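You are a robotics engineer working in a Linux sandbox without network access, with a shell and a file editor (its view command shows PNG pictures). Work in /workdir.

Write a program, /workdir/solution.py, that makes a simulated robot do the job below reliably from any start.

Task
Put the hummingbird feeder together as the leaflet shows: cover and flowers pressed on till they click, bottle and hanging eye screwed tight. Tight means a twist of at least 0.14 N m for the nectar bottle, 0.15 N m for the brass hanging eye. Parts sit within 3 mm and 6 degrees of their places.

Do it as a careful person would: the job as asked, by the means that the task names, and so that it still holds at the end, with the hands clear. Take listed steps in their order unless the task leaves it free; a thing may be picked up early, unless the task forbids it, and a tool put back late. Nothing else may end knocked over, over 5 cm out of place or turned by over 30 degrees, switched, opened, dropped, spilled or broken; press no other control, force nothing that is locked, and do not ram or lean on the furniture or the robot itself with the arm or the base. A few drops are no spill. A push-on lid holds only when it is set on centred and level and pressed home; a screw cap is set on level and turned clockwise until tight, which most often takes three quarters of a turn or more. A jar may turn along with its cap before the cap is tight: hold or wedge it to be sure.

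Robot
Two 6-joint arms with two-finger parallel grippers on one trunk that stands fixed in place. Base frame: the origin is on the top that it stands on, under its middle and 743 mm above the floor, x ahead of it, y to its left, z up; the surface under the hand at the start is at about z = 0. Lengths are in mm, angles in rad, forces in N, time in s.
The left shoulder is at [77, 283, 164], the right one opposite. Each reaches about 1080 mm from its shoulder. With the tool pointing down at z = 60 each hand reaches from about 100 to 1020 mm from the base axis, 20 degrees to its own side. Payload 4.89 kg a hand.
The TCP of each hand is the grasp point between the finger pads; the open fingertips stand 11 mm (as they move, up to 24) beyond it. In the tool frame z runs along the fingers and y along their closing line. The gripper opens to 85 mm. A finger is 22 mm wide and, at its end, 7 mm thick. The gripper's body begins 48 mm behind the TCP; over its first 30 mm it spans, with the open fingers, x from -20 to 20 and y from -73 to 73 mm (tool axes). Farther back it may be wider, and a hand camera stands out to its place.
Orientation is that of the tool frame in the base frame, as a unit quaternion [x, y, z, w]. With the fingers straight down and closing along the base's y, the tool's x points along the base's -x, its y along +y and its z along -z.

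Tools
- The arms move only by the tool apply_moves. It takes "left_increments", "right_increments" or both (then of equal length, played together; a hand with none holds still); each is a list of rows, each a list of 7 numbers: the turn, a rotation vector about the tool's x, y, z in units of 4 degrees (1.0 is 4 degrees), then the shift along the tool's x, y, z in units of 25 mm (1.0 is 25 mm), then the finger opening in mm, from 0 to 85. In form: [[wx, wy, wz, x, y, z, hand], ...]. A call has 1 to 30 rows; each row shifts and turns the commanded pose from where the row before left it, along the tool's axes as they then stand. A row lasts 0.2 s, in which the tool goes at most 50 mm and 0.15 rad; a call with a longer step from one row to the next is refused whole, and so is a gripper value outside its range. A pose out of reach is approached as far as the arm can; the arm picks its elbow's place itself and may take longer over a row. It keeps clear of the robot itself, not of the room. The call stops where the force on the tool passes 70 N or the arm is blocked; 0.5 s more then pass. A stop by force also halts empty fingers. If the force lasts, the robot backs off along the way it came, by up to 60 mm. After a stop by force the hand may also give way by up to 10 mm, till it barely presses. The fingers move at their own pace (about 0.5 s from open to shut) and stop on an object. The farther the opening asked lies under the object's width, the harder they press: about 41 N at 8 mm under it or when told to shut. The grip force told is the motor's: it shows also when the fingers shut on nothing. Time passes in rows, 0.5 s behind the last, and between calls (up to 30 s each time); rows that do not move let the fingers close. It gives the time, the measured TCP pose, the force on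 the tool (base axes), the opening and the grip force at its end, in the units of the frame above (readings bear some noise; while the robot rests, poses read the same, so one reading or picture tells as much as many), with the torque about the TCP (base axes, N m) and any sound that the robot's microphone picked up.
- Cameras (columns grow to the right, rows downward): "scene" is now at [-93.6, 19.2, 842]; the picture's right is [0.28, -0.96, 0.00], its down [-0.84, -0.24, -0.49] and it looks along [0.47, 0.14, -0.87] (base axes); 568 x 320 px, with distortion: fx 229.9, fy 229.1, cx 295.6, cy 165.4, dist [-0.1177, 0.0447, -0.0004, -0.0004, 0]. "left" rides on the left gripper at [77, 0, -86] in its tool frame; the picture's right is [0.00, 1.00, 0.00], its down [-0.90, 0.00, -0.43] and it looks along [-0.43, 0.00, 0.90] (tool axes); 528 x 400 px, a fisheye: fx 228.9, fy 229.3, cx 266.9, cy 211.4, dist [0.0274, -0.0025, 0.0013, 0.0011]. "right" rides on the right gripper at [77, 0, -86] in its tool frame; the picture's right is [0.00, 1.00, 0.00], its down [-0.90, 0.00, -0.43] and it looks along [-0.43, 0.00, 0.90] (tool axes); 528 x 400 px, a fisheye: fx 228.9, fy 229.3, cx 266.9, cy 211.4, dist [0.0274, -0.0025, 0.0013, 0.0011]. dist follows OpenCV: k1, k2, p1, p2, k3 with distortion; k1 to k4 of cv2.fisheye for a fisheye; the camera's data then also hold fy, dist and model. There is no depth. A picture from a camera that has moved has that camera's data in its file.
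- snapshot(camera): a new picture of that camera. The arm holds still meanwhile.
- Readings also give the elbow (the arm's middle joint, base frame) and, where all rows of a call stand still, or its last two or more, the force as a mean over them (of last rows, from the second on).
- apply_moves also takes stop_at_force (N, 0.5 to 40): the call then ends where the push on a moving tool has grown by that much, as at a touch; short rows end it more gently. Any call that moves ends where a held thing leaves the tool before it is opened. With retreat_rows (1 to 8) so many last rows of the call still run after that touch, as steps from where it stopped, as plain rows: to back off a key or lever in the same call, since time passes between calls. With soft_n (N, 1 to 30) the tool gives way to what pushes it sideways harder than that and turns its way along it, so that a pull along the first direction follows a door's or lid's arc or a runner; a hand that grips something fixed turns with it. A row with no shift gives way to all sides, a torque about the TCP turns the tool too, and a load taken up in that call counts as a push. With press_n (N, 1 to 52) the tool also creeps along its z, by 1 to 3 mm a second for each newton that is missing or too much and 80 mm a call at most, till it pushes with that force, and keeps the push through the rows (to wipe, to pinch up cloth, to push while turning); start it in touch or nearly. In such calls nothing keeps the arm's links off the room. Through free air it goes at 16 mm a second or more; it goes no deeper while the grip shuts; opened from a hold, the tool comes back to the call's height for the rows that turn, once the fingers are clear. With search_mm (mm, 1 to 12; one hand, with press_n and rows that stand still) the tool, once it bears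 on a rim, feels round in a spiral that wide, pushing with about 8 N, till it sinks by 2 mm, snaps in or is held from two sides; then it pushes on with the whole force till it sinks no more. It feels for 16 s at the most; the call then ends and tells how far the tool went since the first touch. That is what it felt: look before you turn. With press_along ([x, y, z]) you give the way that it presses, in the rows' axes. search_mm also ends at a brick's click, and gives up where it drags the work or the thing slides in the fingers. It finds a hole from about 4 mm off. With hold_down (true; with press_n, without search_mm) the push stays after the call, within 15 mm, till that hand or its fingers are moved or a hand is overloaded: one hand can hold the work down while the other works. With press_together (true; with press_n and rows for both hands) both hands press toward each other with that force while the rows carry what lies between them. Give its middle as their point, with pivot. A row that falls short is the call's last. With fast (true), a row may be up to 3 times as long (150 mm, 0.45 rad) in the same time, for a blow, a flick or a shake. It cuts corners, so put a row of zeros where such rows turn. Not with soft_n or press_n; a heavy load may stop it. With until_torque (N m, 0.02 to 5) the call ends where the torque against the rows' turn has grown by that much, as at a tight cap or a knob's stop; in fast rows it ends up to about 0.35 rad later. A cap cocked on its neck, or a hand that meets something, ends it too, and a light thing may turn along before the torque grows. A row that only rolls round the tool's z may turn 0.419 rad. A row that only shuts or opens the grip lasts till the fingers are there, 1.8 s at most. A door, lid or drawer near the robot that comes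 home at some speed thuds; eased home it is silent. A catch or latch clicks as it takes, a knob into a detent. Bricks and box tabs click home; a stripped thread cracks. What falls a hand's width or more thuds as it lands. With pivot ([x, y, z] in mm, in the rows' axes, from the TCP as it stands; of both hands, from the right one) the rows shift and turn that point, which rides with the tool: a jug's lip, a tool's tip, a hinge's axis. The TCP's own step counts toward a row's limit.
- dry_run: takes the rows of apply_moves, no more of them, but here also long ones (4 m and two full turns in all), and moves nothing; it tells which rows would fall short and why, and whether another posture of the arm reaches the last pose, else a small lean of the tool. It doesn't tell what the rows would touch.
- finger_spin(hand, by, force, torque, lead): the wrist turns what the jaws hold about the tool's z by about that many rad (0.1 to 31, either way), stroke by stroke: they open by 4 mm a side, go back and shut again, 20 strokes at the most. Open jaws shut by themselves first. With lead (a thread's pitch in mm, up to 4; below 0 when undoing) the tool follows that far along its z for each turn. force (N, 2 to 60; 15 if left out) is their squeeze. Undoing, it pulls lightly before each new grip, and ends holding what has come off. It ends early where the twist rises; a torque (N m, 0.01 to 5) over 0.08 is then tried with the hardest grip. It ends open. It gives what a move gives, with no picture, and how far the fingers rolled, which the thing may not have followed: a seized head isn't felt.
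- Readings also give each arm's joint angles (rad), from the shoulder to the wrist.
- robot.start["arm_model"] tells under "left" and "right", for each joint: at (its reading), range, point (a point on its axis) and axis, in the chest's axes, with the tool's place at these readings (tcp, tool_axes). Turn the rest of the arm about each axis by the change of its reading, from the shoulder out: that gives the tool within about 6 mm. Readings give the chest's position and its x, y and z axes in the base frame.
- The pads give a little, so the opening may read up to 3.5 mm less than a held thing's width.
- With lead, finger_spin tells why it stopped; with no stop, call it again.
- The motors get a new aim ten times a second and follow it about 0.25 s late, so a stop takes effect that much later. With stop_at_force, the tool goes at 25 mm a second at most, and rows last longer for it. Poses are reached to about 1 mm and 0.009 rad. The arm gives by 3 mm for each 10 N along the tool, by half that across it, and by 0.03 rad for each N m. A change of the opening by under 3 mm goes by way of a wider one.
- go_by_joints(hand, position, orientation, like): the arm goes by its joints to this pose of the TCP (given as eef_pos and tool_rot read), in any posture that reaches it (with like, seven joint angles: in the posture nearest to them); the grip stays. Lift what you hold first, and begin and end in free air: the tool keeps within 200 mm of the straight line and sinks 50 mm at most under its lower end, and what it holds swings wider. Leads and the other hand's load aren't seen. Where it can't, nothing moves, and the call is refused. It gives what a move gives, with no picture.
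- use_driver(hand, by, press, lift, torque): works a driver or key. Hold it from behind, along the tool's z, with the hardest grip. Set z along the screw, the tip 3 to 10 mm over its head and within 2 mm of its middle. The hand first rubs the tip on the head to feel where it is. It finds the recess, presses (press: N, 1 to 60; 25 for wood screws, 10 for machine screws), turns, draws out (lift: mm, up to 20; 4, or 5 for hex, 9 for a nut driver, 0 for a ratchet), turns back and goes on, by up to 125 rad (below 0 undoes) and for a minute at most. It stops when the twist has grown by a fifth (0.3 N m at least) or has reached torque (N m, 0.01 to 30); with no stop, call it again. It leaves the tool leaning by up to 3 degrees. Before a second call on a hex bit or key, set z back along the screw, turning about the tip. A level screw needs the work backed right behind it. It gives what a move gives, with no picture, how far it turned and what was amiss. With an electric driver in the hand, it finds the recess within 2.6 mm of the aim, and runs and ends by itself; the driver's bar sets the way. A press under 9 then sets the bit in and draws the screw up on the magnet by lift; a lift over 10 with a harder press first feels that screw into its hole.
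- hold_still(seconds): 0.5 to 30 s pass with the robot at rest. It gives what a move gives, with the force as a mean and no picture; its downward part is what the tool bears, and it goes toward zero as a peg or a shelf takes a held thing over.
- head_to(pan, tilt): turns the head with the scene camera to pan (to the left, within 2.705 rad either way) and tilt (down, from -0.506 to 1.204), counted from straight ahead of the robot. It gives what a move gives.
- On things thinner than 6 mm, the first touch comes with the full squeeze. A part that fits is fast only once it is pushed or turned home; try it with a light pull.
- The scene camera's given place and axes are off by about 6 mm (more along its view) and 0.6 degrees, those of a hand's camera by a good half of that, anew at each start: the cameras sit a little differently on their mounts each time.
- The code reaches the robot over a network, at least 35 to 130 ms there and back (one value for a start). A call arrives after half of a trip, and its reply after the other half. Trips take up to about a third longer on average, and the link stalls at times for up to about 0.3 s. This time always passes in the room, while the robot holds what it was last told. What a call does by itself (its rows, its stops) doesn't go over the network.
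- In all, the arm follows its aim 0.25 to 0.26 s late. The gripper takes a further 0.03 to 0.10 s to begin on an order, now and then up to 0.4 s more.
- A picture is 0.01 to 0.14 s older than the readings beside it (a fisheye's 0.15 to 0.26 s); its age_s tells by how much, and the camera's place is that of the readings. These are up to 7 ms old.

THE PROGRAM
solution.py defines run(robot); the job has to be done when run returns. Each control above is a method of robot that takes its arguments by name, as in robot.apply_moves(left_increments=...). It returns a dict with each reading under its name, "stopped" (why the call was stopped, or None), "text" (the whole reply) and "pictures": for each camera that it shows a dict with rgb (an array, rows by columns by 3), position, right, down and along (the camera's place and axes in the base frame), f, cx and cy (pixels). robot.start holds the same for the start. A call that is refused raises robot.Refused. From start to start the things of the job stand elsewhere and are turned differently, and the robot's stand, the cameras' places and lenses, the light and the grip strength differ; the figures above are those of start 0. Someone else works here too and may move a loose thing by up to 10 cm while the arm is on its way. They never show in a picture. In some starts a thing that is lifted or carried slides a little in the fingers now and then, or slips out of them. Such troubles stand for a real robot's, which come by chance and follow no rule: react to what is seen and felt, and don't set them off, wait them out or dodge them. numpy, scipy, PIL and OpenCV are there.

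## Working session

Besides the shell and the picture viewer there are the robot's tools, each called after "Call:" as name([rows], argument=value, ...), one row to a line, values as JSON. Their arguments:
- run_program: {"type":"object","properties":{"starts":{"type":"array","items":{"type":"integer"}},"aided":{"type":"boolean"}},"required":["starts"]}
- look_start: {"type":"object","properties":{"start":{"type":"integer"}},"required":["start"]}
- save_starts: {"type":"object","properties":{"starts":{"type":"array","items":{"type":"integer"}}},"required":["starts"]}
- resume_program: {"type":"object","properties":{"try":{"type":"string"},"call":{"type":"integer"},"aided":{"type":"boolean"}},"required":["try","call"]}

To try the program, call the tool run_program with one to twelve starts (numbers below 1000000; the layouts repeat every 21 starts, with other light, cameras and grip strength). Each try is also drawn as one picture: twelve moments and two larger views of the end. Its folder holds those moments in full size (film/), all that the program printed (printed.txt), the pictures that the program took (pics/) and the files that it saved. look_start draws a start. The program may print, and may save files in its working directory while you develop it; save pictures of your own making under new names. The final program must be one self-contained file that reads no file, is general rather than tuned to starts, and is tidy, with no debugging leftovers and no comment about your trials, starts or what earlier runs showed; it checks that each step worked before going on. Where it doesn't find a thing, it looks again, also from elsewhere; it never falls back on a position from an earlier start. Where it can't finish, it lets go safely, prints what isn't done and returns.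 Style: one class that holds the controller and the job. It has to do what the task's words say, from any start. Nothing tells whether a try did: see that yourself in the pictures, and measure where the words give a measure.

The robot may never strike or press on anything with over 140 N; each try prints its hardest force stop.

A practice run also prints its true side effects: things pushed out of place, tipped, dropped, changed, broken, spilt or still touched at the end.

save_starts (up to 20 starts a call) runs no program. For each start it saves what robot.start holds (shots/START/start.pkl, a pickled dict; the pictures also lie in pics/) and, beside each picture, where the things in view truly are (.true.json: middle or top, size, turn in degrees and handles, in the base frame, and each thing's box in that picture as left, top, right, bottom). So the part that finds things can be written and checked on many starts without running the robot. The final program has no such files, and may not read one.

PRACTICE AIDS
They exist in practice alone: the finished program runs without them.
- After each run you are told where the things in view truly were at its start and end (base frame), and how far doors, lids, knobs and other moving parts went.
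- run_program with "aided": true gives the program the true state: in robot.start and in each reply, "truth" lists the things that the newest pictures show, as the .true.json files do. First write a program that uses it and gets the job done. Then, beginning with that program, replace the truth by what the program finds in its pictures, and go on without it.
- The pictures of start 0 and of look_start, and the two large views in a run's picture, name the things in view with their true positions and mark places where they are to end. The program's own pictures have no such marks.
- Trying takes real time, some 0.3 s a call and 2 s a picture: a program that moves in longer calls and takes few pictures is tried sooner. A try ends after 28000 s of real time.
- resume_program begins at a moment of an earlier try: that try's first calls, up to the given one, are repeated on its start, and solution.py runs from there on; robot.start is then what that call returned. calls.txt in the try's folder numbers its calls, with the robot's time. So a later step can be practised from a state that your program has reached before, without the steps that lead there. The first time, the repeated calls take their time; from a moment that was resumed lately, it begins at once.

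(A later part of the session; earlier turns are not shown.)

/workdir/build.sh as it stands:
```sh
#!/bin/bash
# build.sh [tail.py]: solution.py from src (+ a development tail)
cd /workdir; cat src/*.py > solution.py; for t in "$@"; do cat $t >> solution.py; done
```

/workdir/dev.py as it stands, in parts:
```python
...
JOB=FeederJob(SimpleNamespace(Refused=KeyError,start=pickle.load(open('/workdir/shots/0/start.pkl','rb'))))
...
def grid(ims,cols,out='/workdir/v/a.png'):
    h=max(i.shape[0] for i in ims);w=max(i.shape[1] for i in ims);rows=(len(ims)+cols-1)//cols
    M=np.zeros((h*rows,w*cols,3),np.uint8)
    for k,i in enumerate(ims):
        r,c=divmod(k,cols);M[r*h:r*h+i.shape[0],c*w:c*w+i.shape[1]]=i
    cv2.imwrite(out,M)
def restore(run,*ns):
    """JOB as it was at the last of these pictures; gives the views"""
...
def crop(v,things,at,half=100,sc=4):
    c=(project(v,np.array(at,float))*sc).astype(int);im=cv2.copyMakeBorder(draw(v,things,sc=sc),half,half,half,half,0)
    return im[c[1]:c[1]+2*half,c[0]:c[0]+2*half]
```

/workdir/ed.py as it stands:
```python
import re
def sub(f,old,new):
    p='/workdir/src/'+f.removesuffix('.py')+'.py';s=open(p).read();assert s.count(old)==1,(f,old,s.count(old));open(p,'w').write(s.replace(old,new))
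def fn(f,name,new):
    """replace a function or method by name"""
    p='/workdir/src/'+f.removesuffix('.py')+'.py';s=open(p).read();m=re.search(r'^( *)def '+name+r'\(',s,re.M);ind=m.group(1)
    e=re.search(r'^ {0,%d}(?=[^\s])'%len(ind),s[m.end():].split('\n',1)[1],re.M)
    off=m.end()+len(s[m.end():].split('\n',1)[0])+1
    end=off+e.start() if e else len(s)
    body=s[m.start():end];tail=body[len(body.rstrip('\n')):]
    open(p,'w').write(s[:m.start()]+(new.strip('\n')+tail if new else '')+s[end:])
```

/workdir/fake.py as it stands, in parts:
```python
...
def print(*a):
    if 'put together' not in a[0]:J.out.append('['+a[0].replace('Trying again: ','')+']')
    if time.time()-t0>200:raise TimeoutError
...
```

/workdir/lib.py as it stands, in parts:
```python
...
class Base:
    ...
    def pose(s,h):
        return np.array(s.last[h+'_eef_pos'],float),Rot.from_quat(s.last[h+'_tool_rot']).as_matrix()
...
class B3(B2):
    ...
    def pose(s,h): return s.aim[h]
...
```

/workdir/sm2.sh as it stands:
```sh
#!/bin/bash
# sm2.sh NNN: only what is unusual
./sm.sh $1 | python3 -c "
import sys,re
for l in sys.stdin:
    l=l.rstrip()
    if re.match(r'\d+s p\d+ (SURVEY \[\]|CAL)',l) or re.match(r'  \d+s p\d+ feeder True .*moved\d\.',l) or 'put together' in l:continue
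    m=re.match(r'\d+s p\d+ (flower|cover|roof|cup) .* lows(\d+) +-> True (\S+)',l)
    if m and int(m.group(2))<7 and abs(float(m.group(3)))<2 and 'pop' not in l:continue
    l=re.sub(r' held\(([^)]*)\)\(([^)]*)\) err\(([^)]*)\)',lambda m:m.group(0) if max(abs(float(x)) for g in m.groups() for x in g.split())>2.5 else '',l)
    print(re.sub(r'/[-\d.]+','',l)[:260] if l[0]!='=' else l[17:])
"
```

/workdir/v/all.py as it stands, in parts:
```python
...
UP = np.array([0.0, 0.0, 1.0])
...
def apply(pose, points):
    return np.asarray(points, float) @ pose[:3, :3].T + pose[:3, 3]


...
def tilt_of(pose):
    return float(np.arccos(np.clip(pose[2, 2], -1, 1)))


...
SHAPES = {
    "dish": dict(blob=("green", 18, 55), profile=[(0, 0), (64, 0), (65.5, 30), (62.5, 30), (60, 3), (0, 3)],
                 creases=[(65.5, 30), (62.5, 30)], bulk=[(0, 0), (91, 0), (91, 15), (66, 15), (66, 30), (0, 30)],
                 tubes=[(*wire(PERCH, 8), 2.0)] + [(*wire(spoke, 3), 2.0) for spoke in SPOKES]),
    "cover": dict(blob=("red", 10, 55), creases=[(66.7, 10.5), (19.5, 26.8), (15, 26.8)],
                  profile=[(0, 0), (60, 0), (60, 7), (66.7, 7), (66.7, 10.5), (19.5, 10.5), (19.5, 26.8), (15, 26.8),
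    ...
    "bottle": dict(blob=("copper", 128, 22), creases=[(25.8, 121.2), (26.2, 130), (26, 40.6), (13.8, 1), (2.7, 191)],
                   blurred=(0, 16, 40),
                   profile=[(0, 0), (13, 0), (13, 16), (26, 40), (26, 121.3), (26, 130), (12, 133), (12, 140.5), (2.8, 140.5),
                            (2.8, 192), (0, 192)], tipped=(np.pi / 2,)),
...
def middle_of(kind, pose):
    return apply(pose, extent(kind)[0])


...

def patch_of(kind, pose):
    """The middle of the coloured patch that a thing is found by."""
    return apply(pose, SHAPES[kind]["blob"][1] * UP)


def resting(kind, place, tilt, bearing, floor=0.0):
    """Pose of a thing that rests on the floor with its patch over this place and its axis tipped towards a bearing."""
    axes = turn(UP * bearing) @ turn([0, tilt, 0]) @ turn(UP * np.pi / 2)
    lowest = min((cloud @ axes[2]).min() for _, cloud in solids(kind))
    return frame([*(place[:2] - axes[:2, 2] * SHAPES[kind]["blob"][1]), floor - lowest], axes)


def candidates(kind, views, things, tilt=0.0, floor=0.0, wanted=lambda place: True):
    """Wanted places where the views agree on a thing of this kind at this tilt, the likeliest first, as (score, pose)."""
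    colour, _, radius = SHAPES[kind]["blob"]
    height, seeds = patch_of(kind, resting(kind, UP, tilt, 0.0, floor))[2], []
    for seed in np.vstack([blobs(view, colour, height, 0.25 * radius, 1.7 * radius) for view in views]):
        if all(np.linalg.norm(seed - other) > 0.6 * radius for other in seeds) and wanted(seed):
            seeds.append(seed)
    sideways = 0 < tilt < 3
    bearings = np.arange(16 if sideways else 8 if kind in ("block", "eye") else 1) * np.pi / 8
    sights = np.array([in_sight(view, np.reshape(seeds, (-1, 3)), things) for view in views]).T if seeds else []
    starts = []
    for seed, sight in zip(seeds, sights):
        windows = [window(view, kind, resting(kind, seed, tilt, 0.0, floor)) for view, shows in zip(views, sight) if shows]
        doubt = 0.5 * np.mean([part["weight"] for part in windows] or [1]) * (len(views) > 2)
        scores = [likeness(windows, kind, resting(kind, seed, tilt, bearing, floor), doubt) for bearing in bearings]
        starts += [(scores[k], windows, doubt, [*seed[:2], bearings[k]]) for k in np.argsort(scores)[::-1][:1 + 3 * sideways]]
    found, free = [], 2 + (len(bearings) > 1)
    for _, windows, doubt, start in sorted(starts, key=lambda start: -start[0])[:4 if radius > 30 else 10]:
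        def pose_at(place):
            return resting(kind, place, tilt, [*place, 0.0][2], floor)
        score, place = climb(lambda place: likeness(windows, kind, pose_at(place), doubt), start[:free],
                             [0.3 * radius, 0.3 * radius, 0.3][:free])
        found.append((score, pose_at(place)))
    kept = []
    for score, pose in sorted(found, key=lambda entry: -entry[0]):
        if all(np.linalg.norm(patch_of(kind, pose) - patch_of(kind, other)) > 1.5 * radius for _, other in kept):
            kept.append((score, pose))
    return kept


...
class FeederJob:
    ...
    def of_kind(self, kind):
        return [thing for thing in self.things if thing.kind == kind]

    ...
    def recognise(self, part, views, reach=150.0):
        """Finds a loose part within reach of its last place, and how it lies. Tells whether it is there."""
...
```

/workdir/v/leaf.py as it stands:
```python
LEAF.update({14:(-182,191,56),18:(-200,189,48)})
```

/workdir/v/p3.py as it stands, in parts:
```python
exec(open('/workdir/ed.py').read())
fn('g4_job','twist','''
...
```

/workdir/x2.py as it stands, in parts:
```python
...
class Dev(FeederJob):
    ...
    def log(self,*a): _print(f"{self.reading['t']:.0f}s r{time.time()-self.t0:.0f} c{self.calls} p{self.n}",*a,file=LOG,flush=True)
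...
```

View /workdir/v/a.png

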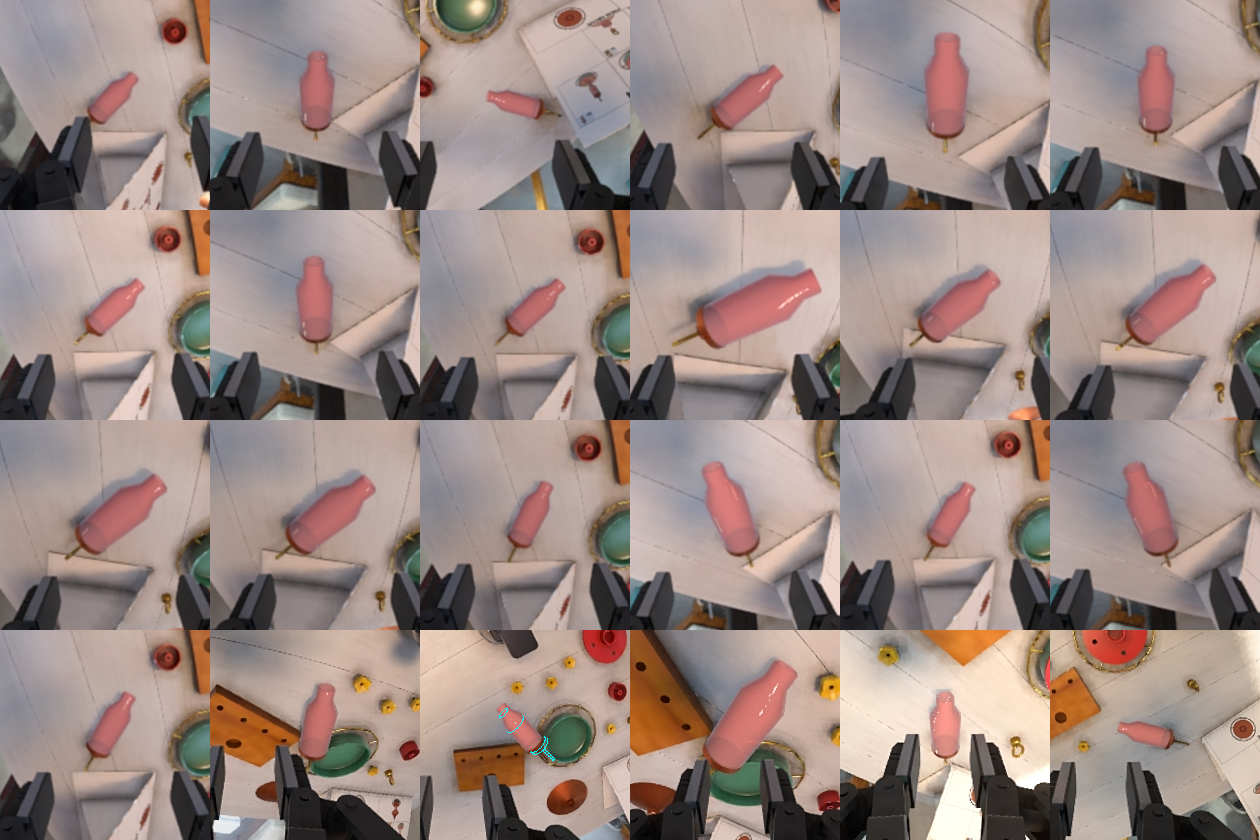

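```bash
cd /workdir && grep -n '"blob"' src/*.py | cut -c1-150 && cat > /tmp/p8.py <<'E'
exec(open('/workdir/ed.py').read())
sub('b_parts','''                   blurred=(0, 16, 40),
''','''                   lying_blob=("pink", 80, 26), blurred=(0, 16, 40),
''')
sub('e_vision','''def patch_of(kind, pose):
    """The middle of the coloured patch that a thing is found by."""
    return apply(pose, SHAPES[kind]["blob"][1] * UP)
''','''def blob_of(kind, tilt):
    return SHAPES[kind].get("lying_blob" if tilt > 0.3 else "blob", SHAPES[kind]["blob"])


def patch_of(kind, pose):
    """The middle of the coloured patch that a thing is found by."""
    return apply(pose, blob_of(kind, tilt_of(pose))[1] * UP)
''')
sub('e_vision','axes[:2, 2] * SHAPES[kind]["blob"][1])','axes[:2, 2] * blob_of(kind, tilt)[1])')
sub('e_vision','colour, _, radius = SHAPES[kind]["blob"]','colour, _, radius = blob_of(kind, tilt)')
E
python3 /tmp/p8.py; cat > t47.py <<'E'
exec(open('dev.py').read())
import re
ims=[];k='bottle';n=0;out=[]
for d in sorted(glob.glob('runs/043_start[23]')+glob.glob('runs/045*')):
    for l in open(d+'/log.txt'):
        m=re.search(r' p(\d+) +rec (bottle) 1 (\w+) .*err\((.*?)\) t(\d+)',l)
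        if not m:continue
        V=restore(d,int(m.group(1)));part=JOB.of_kind(k)[0];T=[t for t in V[-1]['truth'] if t['kind']==k]
        if not T:continue
        r=JOB.recognise(part,V,400);n+=1
        e=(middle_of(k,part.pose)-T[0]['centre'])
        out.append('F' if not r else ('s' if T[0]['tilt']<20 else '')+('W' if abs(np.degrees(tilt_of(part.pose))-T[0]['tilt'])>30 else f'{e@part.pose[:3,2]:.0f}/{np.linalg.norm(np.cross(e,part.pose[:3,2])):.0f}'))
        if r and abs(e@part.pose[:3,2])>6 and len(ims)<8:ims.append(crop(V[0],[(k,part.pose)],T[0]['centre'],160,2))
print(*out);grid(ims,4)
E
python3 t47.py
```

```text
src/b_parts.py:107:            colour = shape["blob"][0] if kind != "bottle" else "pink" if low[1] < 120 else "copper" if low[1] < 140 else "brass"
src/e_vision.py:127:    return apply(pose, SHAPES[kind]["blob"][1] * UP)
src/e_vision.py:134:    return frame([*(place[:2] - axes[:2, 2] * SHAPES[kind]["blob"][1]), floor - lowest], axes)
src/e_vision.py:139:    colour, _, radius = SHAPES[kind]["blob"]
src/g2_seeing.py:52:        found, radius = [], SHAPES[kind]["blob"][2]
src/g2_seeing.py:59:        patch, radius = patch_of(kind, pose), SHAPES[kind]["blob"][2]
src/g2_seeing.py:122:        tilts, reach = (0.0, *SHAPES[part.kind].get("tipped", ())), reach + SHAPES[part.kind]["blob"][2]
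1/0 15/5 9/0 1/3 11/0 8/1 10/0 10/0 1/1 9/0 5/0 10/1 10/1 8/1 10/0 10/0 -0/0 10/1 2/4 9/0 12/4 4/0 10/0 2/1 0/1 10/1 2/1 10/0 1/0 10/0 2/1 9/0 2/0 10/0 2/0 0/1 2/1 0/1 -0/0 6/0 11/1 10/0 1/2 10/1 10/1 1/1 1/0 1/1 -0/0 1/1 1/1 0/1 1/1 1/1 0/1 s0/1 14/8 11/9 4/7 10/7 11/8 15/8 12/8 10/8 s0/0 s0/1 s0/1 s0/0 -0/1 0/1 s0/0 s0/0 s0/1 10/1 9/1 9/0 1/1 10/0 s0/1 s0/1 s0/1 2/0 10/1 0/0 s0/1 s0/0 s0/1 9/0 F 0/1 10/0 10/0 9/1 12/5 9/1 9/1 10/2 2/1 s0/1 s0/1 s0/1 F 2/3 -1/1 18/8 10/0 s0/1 s0/2 s0/1 17/6 1/1 8/2 13/5 1/1 1/1 11/6 10/0 10/1 s0/0 s0/0 s0/1 10/1 9/3 -0/1 9/0 10/1 s0/1
```

```bash
cd /workdir && export OMP_NUM_THREADS=1 && LIE=bottle python3 fake.py 10 | cut -c1-200 && python3 fake.py 4 | cut -c1-200 && ./build.sh x2.py && rm -f log.txt
```

```text
10 t697 cpu18 coR11 flR flR flR flR ~lie(446,-264) boL45 h0 >(525,74) boR roL cuR11 eyR
4 t756 cpu19 coR flR34 h0 >(107,166) flR flR43 >(441,-25) flR44 h-0 >(423,35) flR flL flR23 h-0 >(451,-22) flR boR roR11 cuR eyR
```

Call:
run_program(starts=[112,113,114,115,116,117,118,119,120,121,122,123], aided=true)

```text
start 112: the program ran to its end; ended at 1080 s after 506 calls; force stops 0; side effects: none; picture: runs/046_start112/film.png
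truly, at the start (base frame, mm): nectar dish middle [306.0, 135.0, 15.0], turned -90.0 degrees; copper rain roof middle [287.0, 653.0, 18.0], turned -161.0 degrees; ant moat cup middle [109.0, 294.0, 14.0], turned 174.0 degrees; feeder cover middle [327.0, 356.0, 14.0], turned -4.0 degrees; feeding flower middle [287.0, -183.0, 10.0], turned 178.0 degrees; feeding flower middle [389.0, -67.0, 12.0], turned 56.0 degrees; feeding flower middle [380.0, -156.0, 9.0], turned 31.0 degrees; feeding flower middle [425.0, 9.0, 10.0], turned -106.0 degrees; nectar bottle middle [186.0, -37.0, 96.0], turned -21.0 degrees; brass hanging eye middle [351.0, 499.0, 23.0], turned 60.0 degrees; drying block middle [305.0, -65.0, 10.0], turned -90.0 degrees
truly, at the end (base frame, mm): nectar dish middle [305.0, 136.0, 15.0], turned -104.0 degrees; copper rain roof middle [305.0, 136.0, 174.0], turned 90.0 degrees; ant moat cup middle [305.0, 136.0, 205.0], turned -176.0 degrees; feeder cover middle [305.0, 136.0, 37.0], turned -14.0 degrees; feeding flower middle [261.0, 147.0, 36.0], turned 139.0 degrees; feeding flower middle [294.0, 92.0, 36.0], turned 103.0 degrees; feeding flower middle [350.0, 125.0, 36.0], turned -105.0 degrees; nectar bottle middle [305.0, 136.0, 130.0], turned 110.0 degrees; brass hanging eye middle [305.0, 136.0, 242.0], turned 167.0 degrees
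Trying again: the feeding flower is not home yet
Trying again: the feeding flower is not home yet
Trying again: the hanging eye slipped out of the fingers
The feeder is put together.

start 113: the program ran to its end; ended at 770 s after 353 calls; force stops 0; side effects: none; picture: runs/046_start113/film.png
truly, at the start (base frame, mm): nectar dish middle [318.0, 42.0, 15.0], turned -85.0 degrees; copper rain roof middle [284.0, 527.0, 18.0], turned 143.0 degrees; ant moat cup middle [104.0, 223.0, 14.0], turned -161.0 degrees; feeder cover middle [387.0, 241.0, 14.0], turned -158.0 degrees; feeding flower middle [162.0, -204.0, 10.0], turned -109.0 degrees; feeding flower middle [164.0, -50.0, 10.0], turned -133.0 degrees; feeding flower middle [175.0, -127.0, 10.0], turned 43.0 degrees; feeding flower middle [388.0, -133.0, 10.0], turned -156.0 degrees; nectar bottle middle [420.0, -218.0, 96.0], turned 71.0 degrees; brass hanging eye middle [211.0, 280.0, 23.0], turned -90.0 degrees; leaflet middle [634.0, 317.0, 133.0], turned -86.0 degrees; drying block middle [305.0, -165.0, 10.0], turned -90.0 degrees
truly, at the end (base frame, mm): nectar dish middle [317.0, 41.0, 15.0], turned -98.0 degrees; copper rain roof middle [317.0, 42.0, 174.0], turned 45.0 degrees; ant moat cup middle [317.0, 42.0, 205.0], turned 177.0 degrees; feeder cover middle [317.0, 41.0, 37.0], turned 172.0 degrees; feeding flower middle [311.0, -4.0, 36.0], turned -177.0 degrees; feeding flower middle [324.0, 87.0, 36.0], turned 175.0 degrees; feeding flower middle [272.0, 48.0, 36.0], turned 50.0 degrees; feeding flower middle [363.0, 35.0, 36.0], turned -134.0 degrees; nectar bottle middle [317.0, 41.0, 130.0], turned -114.0 degrees; brass hanging eye middle [318.0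, 41.0, 242.0], turned -13.0 degrees
Trying again: no way to the feeding flower
The feeder is put together.

start 114: the program ran to its end; ended at 842 s after 391 calls; force stops 0; side effects: none; picture: runs/046_start114/film.png
truly, at the start (base frame, mm): nectar dish middle [325.0, 150.0, 15.0], turned -90.0 degrees; copper rain roof middle [282.0, 643.0, 18.0], turned -118.0 degrees; ant moat cup middle [182.0, 326.0, 14.0], turned -9.0 degrees; feeder cover middle [377.0, 378.0, 14.0], turned 21.0 degrees; feeding flower middle [456.0, 205.0, 10.0], turned 180.0 degrees; feeding flower middle [402.0, -63.0, 10.0], turned 172.0 degrees; feeding flower middle [343.0, -187.0, 9.0], turned 136.0 degrees; feeding flower middle [197.0, 101.0, 10.0], turned 136.0 degrees; nectar bottle middle [122.0, -124.0, 96.0], turned -145.0 degrees; brass hanging eye middle [181.0, 211.0, 23.0], turned 10.0 degrees; leaflet middle [624.0, 382.0, 133.0], turned -93.0 degrees; drying block middle [305.0, -65.0, 10.0], turned -90.0 degrees
truly, at the end (base frame, mm): nectar dish middle [327.0, 148.0, 15.0], turned -108.0 degrees; copper rain roof middle [327.0, 148.0, 174.0], turned 127.0 degrees; ant moat cup middle [327.0, 148.0, 205.0], turned -39.0 degrees; feeder cover middle [327.0, 148.0, 37.0], turned -18.0 degrees; feeding flower middle [341.0, 192.0, 36.0], turned 149.0 degrees; feeding flower middle [313.0, 104.0, 36.0], turned 170.0 degrees; feeding flower middle [283.0, 162.0, 36.0], turned 174.0 degrees; feeding flower middle [371.0, 134.0, 36.0], turned 102.0 degrees; nectar bottle middle [327.0, 148.0, 130.0], turned -14.0 degrees; brass hanging eye middle [326.0, 148.0, 242.0], turned 161.0 degrees
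The feeder is put together.

start 115: the program ran to its end; ended at 723 s after 336 calls; force stops 0; side effects: none; picture: runs/046_start115/film.png
truly, at the start (base frame, mm): nectar dish middle [334.0, 184.0, 15.0], turned -88.0 degrees; copper rain roof middle [342.0, 637.0, 18.0], turned -108.0 degrees; ant moat cup middle [93.0, 264.0, 14.0], turned 38.0 degrees; feeder cover middle [243.0, 430.0, 14.0], turned -172.0 degrees; feeding flower middle [195.0, 95.0, 10.0], turned 39.0 degrees; feeding flower middle [203.0, 28.0, 10.0], turned -101.0 degrees; feeding flower middle [452.0, 48.0, 10.0], turned -74.0 degrees; feeding flower middle [200.0, -57.0, 10.0], turned -150.0 degrees; nectar bottle middle [363.0, -217.0, 96.0], turned 151.0 degrees; brass hanging eye middle [386.0, 340.0, 23.0], turned -180.0 degrees; drying block middle [333.0, -104.0, 10.0], turned -101.0 degrees; leaflet middle [603.0, 438.0, 133.0], turned -89.0 degrees
truly, at the end (base frame, mm): nectar dish middle [332.0, 183.0, 15.0], turned -131.0 degrees; copper rain roof middle [332.0, 184.0, 174.0], turned 169.0 degrees; ant moat cup middle [332.0, 184.0, 205.0], turned -11.0 degrees; feeder cover middle [332.0, 183.0, 37.0], turned 137.0 degrees; feeding flower middle [363.0, 217.0, 36.0], turned -17.0 degrees; feeding flower middle [298.0, 215.0, 36.0], turned -138.0 degrees; feeding flower middle [300.0, 150.0, 36.0], turned -101.0 degrees; feeding flower middle [365.0, 152.0, 36.0], turned 167.0 degrees; nectar bottle middle [332.0, 183.0, 130.0], turned -73.0 degrees; brass hanging eye middle [332.0, 183.0, 242.0], turned -26.0 degrees
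The feeder is put together.

start 116: the program ran to its end; ended at 784 s after 379 calls; force stops 0; side effects: none; picture: runs/046_start116/film.png
truly, at the start (base frame, mm): nectar dish middle [281.0, 91.0, 15.0], turned -90.0 degrees; copper rain roof middle [380.0, 576.0, 18.0], turned 56.0 degrees; feeder cover middle [345.0, 317.0, 14.0], turned -101.0 degrees; feeding flower middle [448.0, 66.0, 10.0], turned 65.0 degrees; feeding flower middle [222.0, -172.0, 10.0], turned 166.0 degrees; feeding flower middle [352.0, -91.0, 10.0], turned 14.0 degrees; feeding flower middle [172.0, -50.0, 10.0], turned -90.0 degrees; nectar bottle middle [500.0, -128.0, 96.0], turned -80.0 degrees; brass hanging eye middle [103.0, 226.0, 23.0], turned 138.0 degrees; leaflet middle [630.0, 403.0, 133.0], turned -97.0 degrees; drying block middle [417.0, -127.0, 10.0], turned -110.0 degrees
truly, at the end (base frame, mm): nectar dish middle [284.0, 92.0, 15.0], turned -100.0 degrees; copper rain roof middle [284.0, 93.0, 174.0], turned -33.0 degrees; ant moat cup middle [284.0, 92.0, 205.0], turned 108.0 degrees; feeder cover middle [284.0, 93.0, 37.0], turned -100.0 degrees; feeding flower middle [292.0, 138.0, 36.0], turned 71.0 degrees; feeding flower middle [329.0, 85.0, 36.0], turned -176.0 degrees; feeding flower middle [239.0, 101.0, 36.0], turned 49.0 degrees; feeding flower middle [276.0, 48.0, 36.0], turned -132.0 degrees; nectar bottle middle [284.0, 93.0, 130.0], turned 92.0 degrees; brass hanging eye middle [284.0, 93.0, 242.0], turned 174.0 degrees
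The feeder is put together.

start 117: the program ran to its end; ended at 838 s after 403 calls; force stops 0; side effects: none; picture: runs/046_start117/film.png
truly, at the start (base frame, mm): nectar dish middle [225.0, 140.0, 15.0], turned -6.0 degrees; copper rain roof middle [259.0, 588.0, 18.0], turned 156.0 degrees; ant moat cup middle [431.0, 563.0, 14.0], turned 116.0 degrees; feeder cover middle [301.0, 333.0, 14.0], turned -103.0 degrees; feeding flower middle [204.0, -31.0, 10.0], turned 92.0 degrees; feeding flower middle [293.0, -192.0, 10.0], turned -113.0 degrees; feeding flower middle [425.0, -60.0, 10.0], turned -158.0 degrees; feeding flower middle [204.0, -93.0, 10.0], turned 168.0 degrees; nectar bottle middle [373.0, 87.0, 96.0], turned -164.0 degrees; brass hanging eye middle [509.0, 181.0, 23.0], turned 84.0 degrees; leaflet middle [642.0, 438.0, 133.0], turned -84.0 degrees; drying block middle [305.0, -65.0, 10.0], turned -90.0 degrees
truly, at the end (base frame, mm): nectar dish middle [221.0, 143.0, 15.0], turned -16.0 degrees; copper rain roof middle [222.0, 143.0, 174.0], turned 45.0 degrees; ant moat cup middle [222.0, 143.0, 205.0], turned 36.0 degrees; feeder cover middle [221.0, 143.0, 37.0], turned -106.0 degrees; feeding flower middle [208.0, 98.0, 36.0], turned 91.0 degrees; feeding flower middle [177.0, 155.0, 36.0], turned -100.0 degrees; feeding flower middle [265.0, 130.0, 36.0], turned -158.0 degrees; feeding flower middle [234.0, 187.0, 36.0], turned -177.0 degrees; nectar bottle middle [221.0, 143.0, 130.0], turned -13.0 degrees; brass hanging eye middle [221.0, 143.0, 242.0], turned -178.0 degrees
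Trying again: the hanging eye is not home yet
The feeder is put together.

start 118: the program ran to its end; ended at 841 s after 395 calls; force stops 0; side effects: none; picture: runs/046_start118/film.png
truly, at the start (base frame, mm): nectar dish middle [331.0, 151.0, 15.0], turned -98.0 degrees; copper rain roof middle [352.0, 649.0, 18.0], turned -150.0 degrees; ant moat cup middle [176.0, 377.0, 14.0], turned 50.0 degrees; feeder cover middle [337.0, 372.0, 14.0], turned 115.0 degrees; feeding flower middle [213.0, -198.0, 10.0], turned 163.0 degrees; feeding flower middle [175.0, 109.0, 10.0], turned -22.0 degrees; feeding flower middle [271.0, -208.0, 10.0], turned 60.0 degrees; feeding flower middle [409.0, -119.0, 10.0], turned 150.0 degrees; nectar bottle middle [165.0, -52.0, 96.0], turned -22.0 degrees; brass hanging eye middle [323.0, 497.0, 23.0], turned 111.0 degrees; drying block middle [305.0, -65.0, 10.0], turned -90.0 degrees
truly, at the end (base frame, mm): nectar dish middle [332.0, 159.0, 15.0], turned -123.0 degrees; copper rain roof middle [333.0, 160.0, 174.0], turned 110.0 degrees; ant moat cup middle [333.0, 160.0, 205.0], turned 26.0 degrees; feeder cover middle [333.0, 159.0, 37.0], turned 62.0 degrees; feeding flower middle [292.0, 181.0, 36.0], turned 165.0 degrees; feeding flower middle [311.0, 119.0, 36.0], turned -65.0 degrees; feeding flower middle [373.0, 138.0, 36.0], turned 98.0 degrees; nectar bottle middle [333.0, 159.0, 130.0], turned 106.0 degrees; brass hanging eye middle [333.0, 160.0, 242.0], turned 79.0 degrees
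Trying again: the hanging eye slipped out of the fingers
The feeder is put together.

start 119: the program ran to its end; ended at 771 s after 373 calls; force stops 0; side effects: none; picture: runs/046_start119/film.png
truly, at the start (base frame, mm): nectar dish middle [253.0, 121.0, 15.0], turned 44.0 degrees; copper rain roof middle [-108.0, -119.0, 18.0], turned -65.0 degrees; ant moat cup middle [96.0, -238.0, 14.0], turned 167.0 degrees; feeder cover middle [153.0, -80.0, 14.0], turned -43.0 degrees; feeding flower middle [321.0, 361.0, 10.0], turned -142.0 degrees; feeding flower middle [494.0, 334.0, 10.0], turned -127.0 degrees; feeding flower middle [182.0, 250.0, 10.0], turned -121.0 degrees; feeding flower middle [332.0, 4.0, 10.0], turned 106.0 degrees; nectar bottle middle [463.0, 81.0, 96.0], turned 166.0 degrees; brass hanging eye middle [117.0, 21.0, 23.0], turned 53.0 degrees; drying block middle [396.0, 262.0, 10.0], turned 45.0 degrees
truly, at the end (base frame, mm): nectar dish middle [256.0, 123.0, 15.0], turned 36.0 degrees; copper rain roof middle [255.0, 122.0, 174.0], turned -121.0 degrees; ant moat cup middle [255.0, 122.0, 205.0], turned 170.0 degrees; feeder cover middle [256.0, 122.0, 37.0], turned -53.0 degrees; feeding flower middle [228.0, 159.0, 36.0], turned -120.0 degrees; feeding flower middle [283.0, 86.0, 36.0], turned 179.0 degrees; feeding flower middle [292.0, 150.0, 36.0], turned -174.0 degrees; feeding flower middle [219.0, 95.0, 36.0], turned 113.0 degrees; nectar bottle middle [256.0, 122.0, 130.0], turned -37.0 degrees; brass hanging eye middle [255.0, 122.0, 242.0], turned 175.0 degrees
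The feeder is put together.

start 120: the program ran to its end; ended at 832 s after 417 calls; force stops 0; side effects: none; picture: runs/046_start120/film.png
truly, at the start (base frame, mm): nectar dish middle [260.0, 30.0, 15.0], turned 142.0 degrees; copper rain roof middle [-163.0, -289.0, 18.0], turned 141.0 degrees; ant moat cup middle [233.0, -179.0, 14.0], turned 33.0 degrees; feeder cover middle [78.0, -121.0, 14.0], turned 45.0 degrees; feeding flower middle [525.0, 138.0, 10.0], turned 15.0 degrees; feeding flower middle [318.0, 206.0, 10.0], turned 98.0 degrees; feeding flower middle [361.0, 252.0, 10.0], turned 118.0 degrees; feeding flower middle [298.0, 274.0, 10.0], turned 75.0 degrees; nectar bottle middle [422.0, -68.0, 96.0], turned 32.0 degrees; brass hanging eye middle [107.0, -11.0, 23.0], turned 148.0 degrees; drying block middle [407.0, 189.0, 10.0], turned 44.0 degrees
truly, at the end (base frame, mm): nectar dish middle [251.0, 35.0, 15.0], turned 112.0 degrees; copper rain roof middle [252.0, 35.0, 174.0], turned 89.0 degrees; ant moat cup middle [252.0, 35.0, 205.0], turned 46.0 degrees; feeder cover middle [251.0, 34.0, 37.0], turned 23.0 degrees; feeding flower middle [269.0, -8.0, 36.0], turned -53.0 degrees; feeding flower middle [233.0, 77.0, 36.0], turned 33.0 degrees; feeding flower middle [294.0, 52.0, 36.0], turned 51.0 degrees; feeding flower middle [209.0, 17.0, 36.0], turned 37.0 degrees; nectar bottle middle [251.0, 34.0, 130.0], turned -179.0 degrees; brass hanging eye middle [252.0, 34.0, 242.0], turned -14.0 degrees
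Trying again: the feeding flower is not home yet
Trying again: the rain roof slipped out of the fingers
The feeder is put together.

start 121: the program ran to its end; ended at 909 s after 447 calls; force stops 0; side effects: none; picture: runs/046_start121/film.png
truly, at the start (base frame, mm): nectar dish middle [271.0, 154.0, 15.0], turned 94.0 degrees; copper rain roof middle [242.0, 495.0, 18.0], turned 87.0 degrees; ant moat cup middle [473.0, 290.0, 14.0], turned 101.0 degrees; feeder cover middle [305.0, 340.0, 14.0], turned -90.0 degrees; feeding flower middle [434.0, 163.0, 10.0], turned 140.0 degrees; feeding flower middle [258.0, -159.0, 12.0], turned 134.0 degrees; feeding flower middle [434.0, 110.0, 10.0], turned -39.0 degrees; feeding flower middle [170.0, -74.0, 10.0], turned 26.0 degrees; nectar bottle middle [456.0, -64.0, 96.0], turned 101.0 degrees; brass hanging eye middle [126.0, 260.0, 23.0], turned -140.0 degrees; leaflet middle [657.0, 361.0, 133.0], turned -86.0 degrees; drying block middle [335.0, -59.0, 10.0], turned -96.0 degrees
truly, at the end (base frame, mm): nectar dish middle [270.0, 154.0, 15.0], turned 73.0 degrees; copper rain roof middle [270.0, 153.0, 174.0], turned 19.0 degrees; ant moat cup middle [270.0, 153.0, 205.0], turned 78.0 degrees; feeder cover middle [270.0, 153.0, 37.0], turned -107.0 degrees; feeding flower middle [314.0, 140.0, 36.0], turned 124.0 degrees; feeding flower middle [257.0, 109.0, 36.0], turned 137.0 degrees; feeding flower middle [283.0, 197.0, 36.0], turned -42.0 degrees; feeding flower middle [226.0, 167.0, 36.0], turned 27.0 degrees; nectar bottle middle [270.0, 153.0, 130.0], turned -110.0 degrees; brass hanging eye middle [270.0, 153.0, 242.0], turned -16.0 degrees
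Trying again: the hanging eye is not home yet
The feeder is put together.

start 122: the program ran to its end; ended at 790 s after 368 calls; force stops 0; side effects: none; picture: runs/046_start122/film.png
truly, at the start (base frame, mm): nectar dish middle [302.0, 158.0, 15.0], turned 87.0 degrees; copper rain roof middle [210.0, 519.0, 18.0], turned 4.0 degrees; ant moat cup middle [122.0, 187.0, 14.0], turned 113.0 degrees; feeder cover middle [305.0, 341.0, 14.0], turned 84.0 degrees; feeding flower middle [323.0, -192.0, 10.0], turned 43.0 degrees; feeding flower middle [420.0, -23.0, 10.0], turned -159.0 degrees; feeding flower middle [202.0, -183.0, 10.0], turned -62.0 degrees; feeding flower middle [205.0, -63.0, 10.0], turned -54.0 degrees; nectar bottle middle [454.0, 169.0, 96.0], turned 53.0 degrees; brass hanging eye middle [329.0, 480.0, 23.0], turned -139.0 degrees; leaflet middle [587.0, 459.0, 133.0], turned -96.0 degrees; drying block middle [305.0, -65.0, 10.0], turned -90.0 degrees
truly, at the end (base frame, mm): nectar dish middle [304.0, 161.0, 15.0], turned 80.0 degrees; copper rain roof middle [304.0, 161.0, 174.0], turned -169.0 degrees; ant moat cup middle [304.0, 160.0, 205.0], turned 88.0 degrees; feeder cover middle [303.0, 161.0, 37.0], turned 80.0 degrees; feeding flower middle [258.0, 169.0, 36.0], turned 77.0 degrees; feeding flower middle [349.0, 152.0, 36.0], turned 48.0 degrees; feeding flower middle [295.0, 115.0, 36.0], turned -49.0 degrees; nectar bottle middle [303.0, 161.0, 130.0], turned -147.0 degrees; brass hanging eye middle [303.0, 160.0, 242.0], turned -79.0 degrees
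The feeder is put together.

start 123: the program ran to its end; ended at 741 s after 374 calls; force stops 0; side effects: none; picture: runs/046_start123/film.png
truly, at the start (base frame, mm): nectar dish middle [239.0, 29.0, 15.0], turned 41.0 degrees; copper rain roof middle [-82.0, -186.0, 18.0], turned -23.0 degrees; ant moat cup middle [292.0, -239.0, 14.0], turned -138.0 degrees; feeder cover middle [95.0, -106.0, 14.0], turned 42.0 degrees; feeding flower middle [385.0, 304.0, 10.0], turned 35.0 degrees; feeding flower middle [503.0, 103.0, 10.0], turned -86.0 degrees; feeding flower middle [273.0, 235.0, 10.0], turned 158.0 degrees; feeding flower middle [400.0, 65.0, 10.0], turned -73.0 degrees; nectar bottle middle [584.0, 211.0, 96.0], turned -131.0 degrees; brass hanging eye middle [97.0, 138.0, 23.0], turned -139.0 degrees; drying block middle [396.0, 204.0, 10.0], turned 46.0 degrees
truly, at the end (base frame, mm): nectar dish middle [252.0, 20.0, 15.0], turned 1.0 degrees; copper rain roof middle [252.0, 20.0, 174.0], turned -84.0 degrees; ant moat cup middle [252.0, 20.0, 205.0], turned -114.0 degrees; feeder cover middle [252.0, 20.0, 37.0], turned 0.0 degrees; feeding flower middle [252.0, -26.0, 36.0], turned -62.0 degrees; feeding flower middle [252.0, 66.0, 36.0], turned -85.0 degrees; feeding flower middle [298.0, 20.0, 36.0], turned 113.0 degrees; feeding flower middle [206.0, 20.0, 36.0], turned -103.0 degrees; nectar bottle middle [252.0, 20.0, 130.0], turned -7.0 degrees; brass hanging eye middle [252.0, 20.0, 242.0], turned -30.0 degrees
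Trying again: the left arm was held up on its way
The feeder is put together.
```

```bash
cd /workdir && ./sm2.sh 046 2>&1 | head -300
```

```text
046_start112
  83s p12 feeder True (310.9 132.0) moved10.2 err(4.9 -3.0 0.0) t0 dyaw0
  115s p15 rec cover 1 True (331.6 354.2 -0.0) tilt0 moved8.0 err(4.6 -1.8 -0.6) t0 dyaw3
218s p25 flower r w27.7 lean44 t86 PUT flower (497.1 26.1 0.9) tilt0
250s p28 flower r w27.6 lean0 t0 lows5  -> True 2.2 @283
  !! Trying again: the feeding flower is not home yet
324s p35 flower r w27.6 lean25 t51 PUT flower (498.2 26.6 0.6) tilt0
  !! Trying again: the feeding flower is not home yet
478s p48 cup r w47.8 lean23 t0 PUT cup (94.3 192.5 -0.3) tilt0
511s p51 bottle r w5.5 lean0 t0 lows3 .13 .13 .17 .21 .23 -> True 0.0 @610
  630s p58 feeder True (304.7 142.5) moved11.1 err(-1.3 7.5 -0.6) t0 dyaw-0 rod(304.2 142.6)
812s p70 eye l w6.3 lean0
  817s p70 STOP stopped in row 10 (left hand): the held thing left the tool; the commanded pose is now the measured one
  !! Trying again: the hanging eye slipped out of the fingers
  830s p71 rec eye 1 False (363.4 357.9 0.0) tilt0 moved0.0 err(46.4 -62.1 13.6) t104 dyaw-5
  834s p72 rec eye 1 True (338.8 420.1 13.5) tilt105 moved66.8 err(1.0 -1.1 0.0) t104 dyaw-2
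851s p74 eye r w21.8 lean7 t103 dyaw-4 PUT eye (519.7 32.4 9.0) tilt90
888s p78 eye r w21.8 lean41 t105 dyaw2 PUT eye (462.9 -20.3 7.2) tilt0
928s p81 eye r w5.9 lean0 t1 dyaw-0 lows2 .10 .07 .05 .13 .11 .13 .22 .19 .18 .25 -> True -0.0 @1074
046_start113
  315s p36 DRY left hand would fall short: row 1 (row 1: the arm would meet the other arm; short by 11.0 mm and 0.017 rad; another posture of
  !! Trying again: no way to the feeding flower
382s p42 bottle r w5.6 lean0 t0 lows1 .11 .13 .21 .21 .21 -> True 0.1 @468
626s p57 eye r w5.7 lean0 t0 dyaw0 lows2 .08 .09 .10 .20 .21 .22 -> True -0.4 @765
046_start114
  179s p23 rec flower 1 True (469.9 213.4 3.1) tilt51 moved16.6 err(6.7 4.9 -0.4) t0
  185s p24 rec flower 2 True (455.7 205.3 -0.0) tilt0 moved16.3 err(-0.3 0.3 0.2) t0
286s p34 flower r w27.8 lean25 t51 PUT flower (479.7 -6.9 1.2) tilt0
386s p41 cup r w47.0 lean23 t0 PUT cup (513.9 37.7 1.2) tilt0
429s p44 bottle r w5.5 lean0 t0 lows1 .13 .18 .20 .23 -> True 0.2 @520
682s p63 eye r w6.1 lean0 t2 dyaw-0 lows2 .10 .13 .13 .14 .13 .18 .13 .24 .20 -> True 0.0 @835
046_start115
319s p36 bottle r w5.2 lean0 t0 lows1 .17 .19 .25 -> True 0.2 @405
566s p55 eye r w6.0 lean0 held(-0.2 -0.0 -3.5)(-0.0 -0.0 0.0) err(0.7 0.4 2.1) t0 dyaw0 lows2 .06 .11 .09 .10 .14 .19 .19 .24 -> True -0.4 @717
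046_start116
330s p36 cup r w48.0 lean34 t0 PUT cup (339.6 303.5 -0.1) tilt0
364s p39 bottle r w5.8 lean0 t0 lows1 .15 .16 .22 .24 -> True 0.4 @452
634s p58 eye r w5.9 lean0 t0 dyaw-0 lows2 .09 .09 .11 .12 .16 .20 .21 .21 -> True 0.1 @778
046_start117
343s p36 bottle r w5.7 lean0 t0 lows1 .20 .19 .21 .28 -> True 0.1 @435
606s p55 eye r w5.9 lean0 t0 dyaw0 ['pop'] lows3  -> True 3.3 @653
  !! Trying again: the hanging eye is not home yet ['snap']
  676s p58 NOTE poke right 4 False
692s p59 eye r w6.1 lean0 lows0 .10 .11 .13 .13 .19 .19 .20 .22 -> True -0.5 @831
046_start118
171s p20 flower r w27.5 lean0 t0 ['snap'] lows2  -> True 2.1 @195
357s p37 cup r w47.6 lean34 t0 PUT cup (276.1 364.6 0.0) tilt0
403s p40 bottle r w5.5 lean0 t0 lows1 .13 .20 .19 .23 -> True 0.1 @491
658s p59 eye l w6.1 lean0
  661s p59 STOP stopped in row 8 (left hand): the held thing left the tool; the commanded pose is now the measured one
  !! Trying again: the hanging eye slipped out of the fingers
681s p61 eye l w6.1 lean0 t0 dyaw0 lows3 .08 .07 .10 .10 .15 .17 .21 .18 .24 -> True -0.3 @836
046_start119
316s p34 cup r w47.9 lean23 t0 PUT cup (364.1 -67.2 -1.6) tilt0
361s p37 eye r w5.9 lean34 t0 dyaw-0 PUT eye (196.9 -88.8 -0.1) tilt0
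395s p40 bottle r w5.6 lean0 t0 lows1 .17 .17 .21 .21 .24 -> True 0.1 @482
606s p55 eye r w6.1 lean0 t0 dyaw-0 lows4 .08 .08 .09 .06 .17 .14 .18 .21 .22 -> True -0.2 @764
046_start120
  63s p9 feeder True (251.7 29.3) moved12.3 err(-8.3 -0.7 -0.0) t0 dyaw0
  68s p10 feeder True (261.0 24.1) moved10.6 err(1.0 -5.9 -0.0) t0 dyaw0
155s p18 flower r w26.5 lean0 t1 lows5  -> True 2.1 @189
  !! Trying again: the feeding flower is not home yet
362s p36 eye r w6.2 lean34 t0 dyaw-0 PUT eye (370.9 -161.8 0.3) tilt0
397s p39 bottle r w5.5 lean0 t0 ['pop'] lows1 .15 .19 .21 .24 -> True 0.3 @483 ['snap']
  501s p45 NOTE poke right 4 False
521s p47 roof r w24.3 lean0
  524s p47 STOP stopped in row 2 (right hand): the held thing left the tool; the commanded pose is now the measured one
  !! Trying again: the rain roof slipped out of the fingers
  583s p52 rec cup 1 True (206.7 -212.3 -0.0) tilt0 moved41.9 err(12.7 15.7 -0.0) t0
  587s p53 rec cup 1 True (193.7 -228.0 0.0) tilt0 moved20.4 err(-0.3 -0.0 0.0) t0
648s p58 eye r w6.1 lean0 t3 dyaw0 lows8 .04 .05 .09 .14 .19 .16 .28 -> True -0.6 @826
046_start121
297s p33 flower r w27.9 lean9 t85 PUT flower (225.1 -13.9 14.4) tilt90
369s p41 flower l w27.8 lean25 t51 PUT flower (449.1 105.6 0.1) tilt0
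451s p48 bottle r w5.6 lean0 t0 lows1 .14 .18 .21 .25 -> True -0.1 @539
685s p63 eye r w5.9 lean0 held(-0.3 0.1 -9.6)(-0.0 -0.0 -0.0) err(-1.5 -0.7 10.8) t4 dyaw0 ['pop'] lows4  -> True 3.7 @726
  !! Trying again: the hanging eye is not home yet ['snap']
  746s p66 NOTE poke right 4 False
760s p67 eye r w6.0 lean0 lows0 .10 .12 .13 .11 .16 .17 .14 .16 .18 .19 .20 .22 -> True -0.9 @903
046_start122
340s p36 bottle r w5.6 lean0 t0 lows1 .14 .21 .22 .25 -> True 0.1 @433
629s p55 eye l w5.9 lean0 t0 dyaw-0 lows5 .11 .10 .17 .15 .16 .22 .22 -> True -0.7 @784
046_start123
320s p34 bottle r w5.4 lean0 t0 lows1 .13 .17 .20 .24 -> True 0.3 @407
  544s p48 NOTE left hand out of reach, approached as far as the arm can: row 5 (row 5: the arm would meet the other arm; short by 37.0 mm an
  !! Trying again: the left arm was held up on its way
574s p50 eye r w6.0 lean0 t0 dyaw0 lows3 .05 .12 .13 .13 .19 .20 .21 .22 -> True -0.3 @734
```

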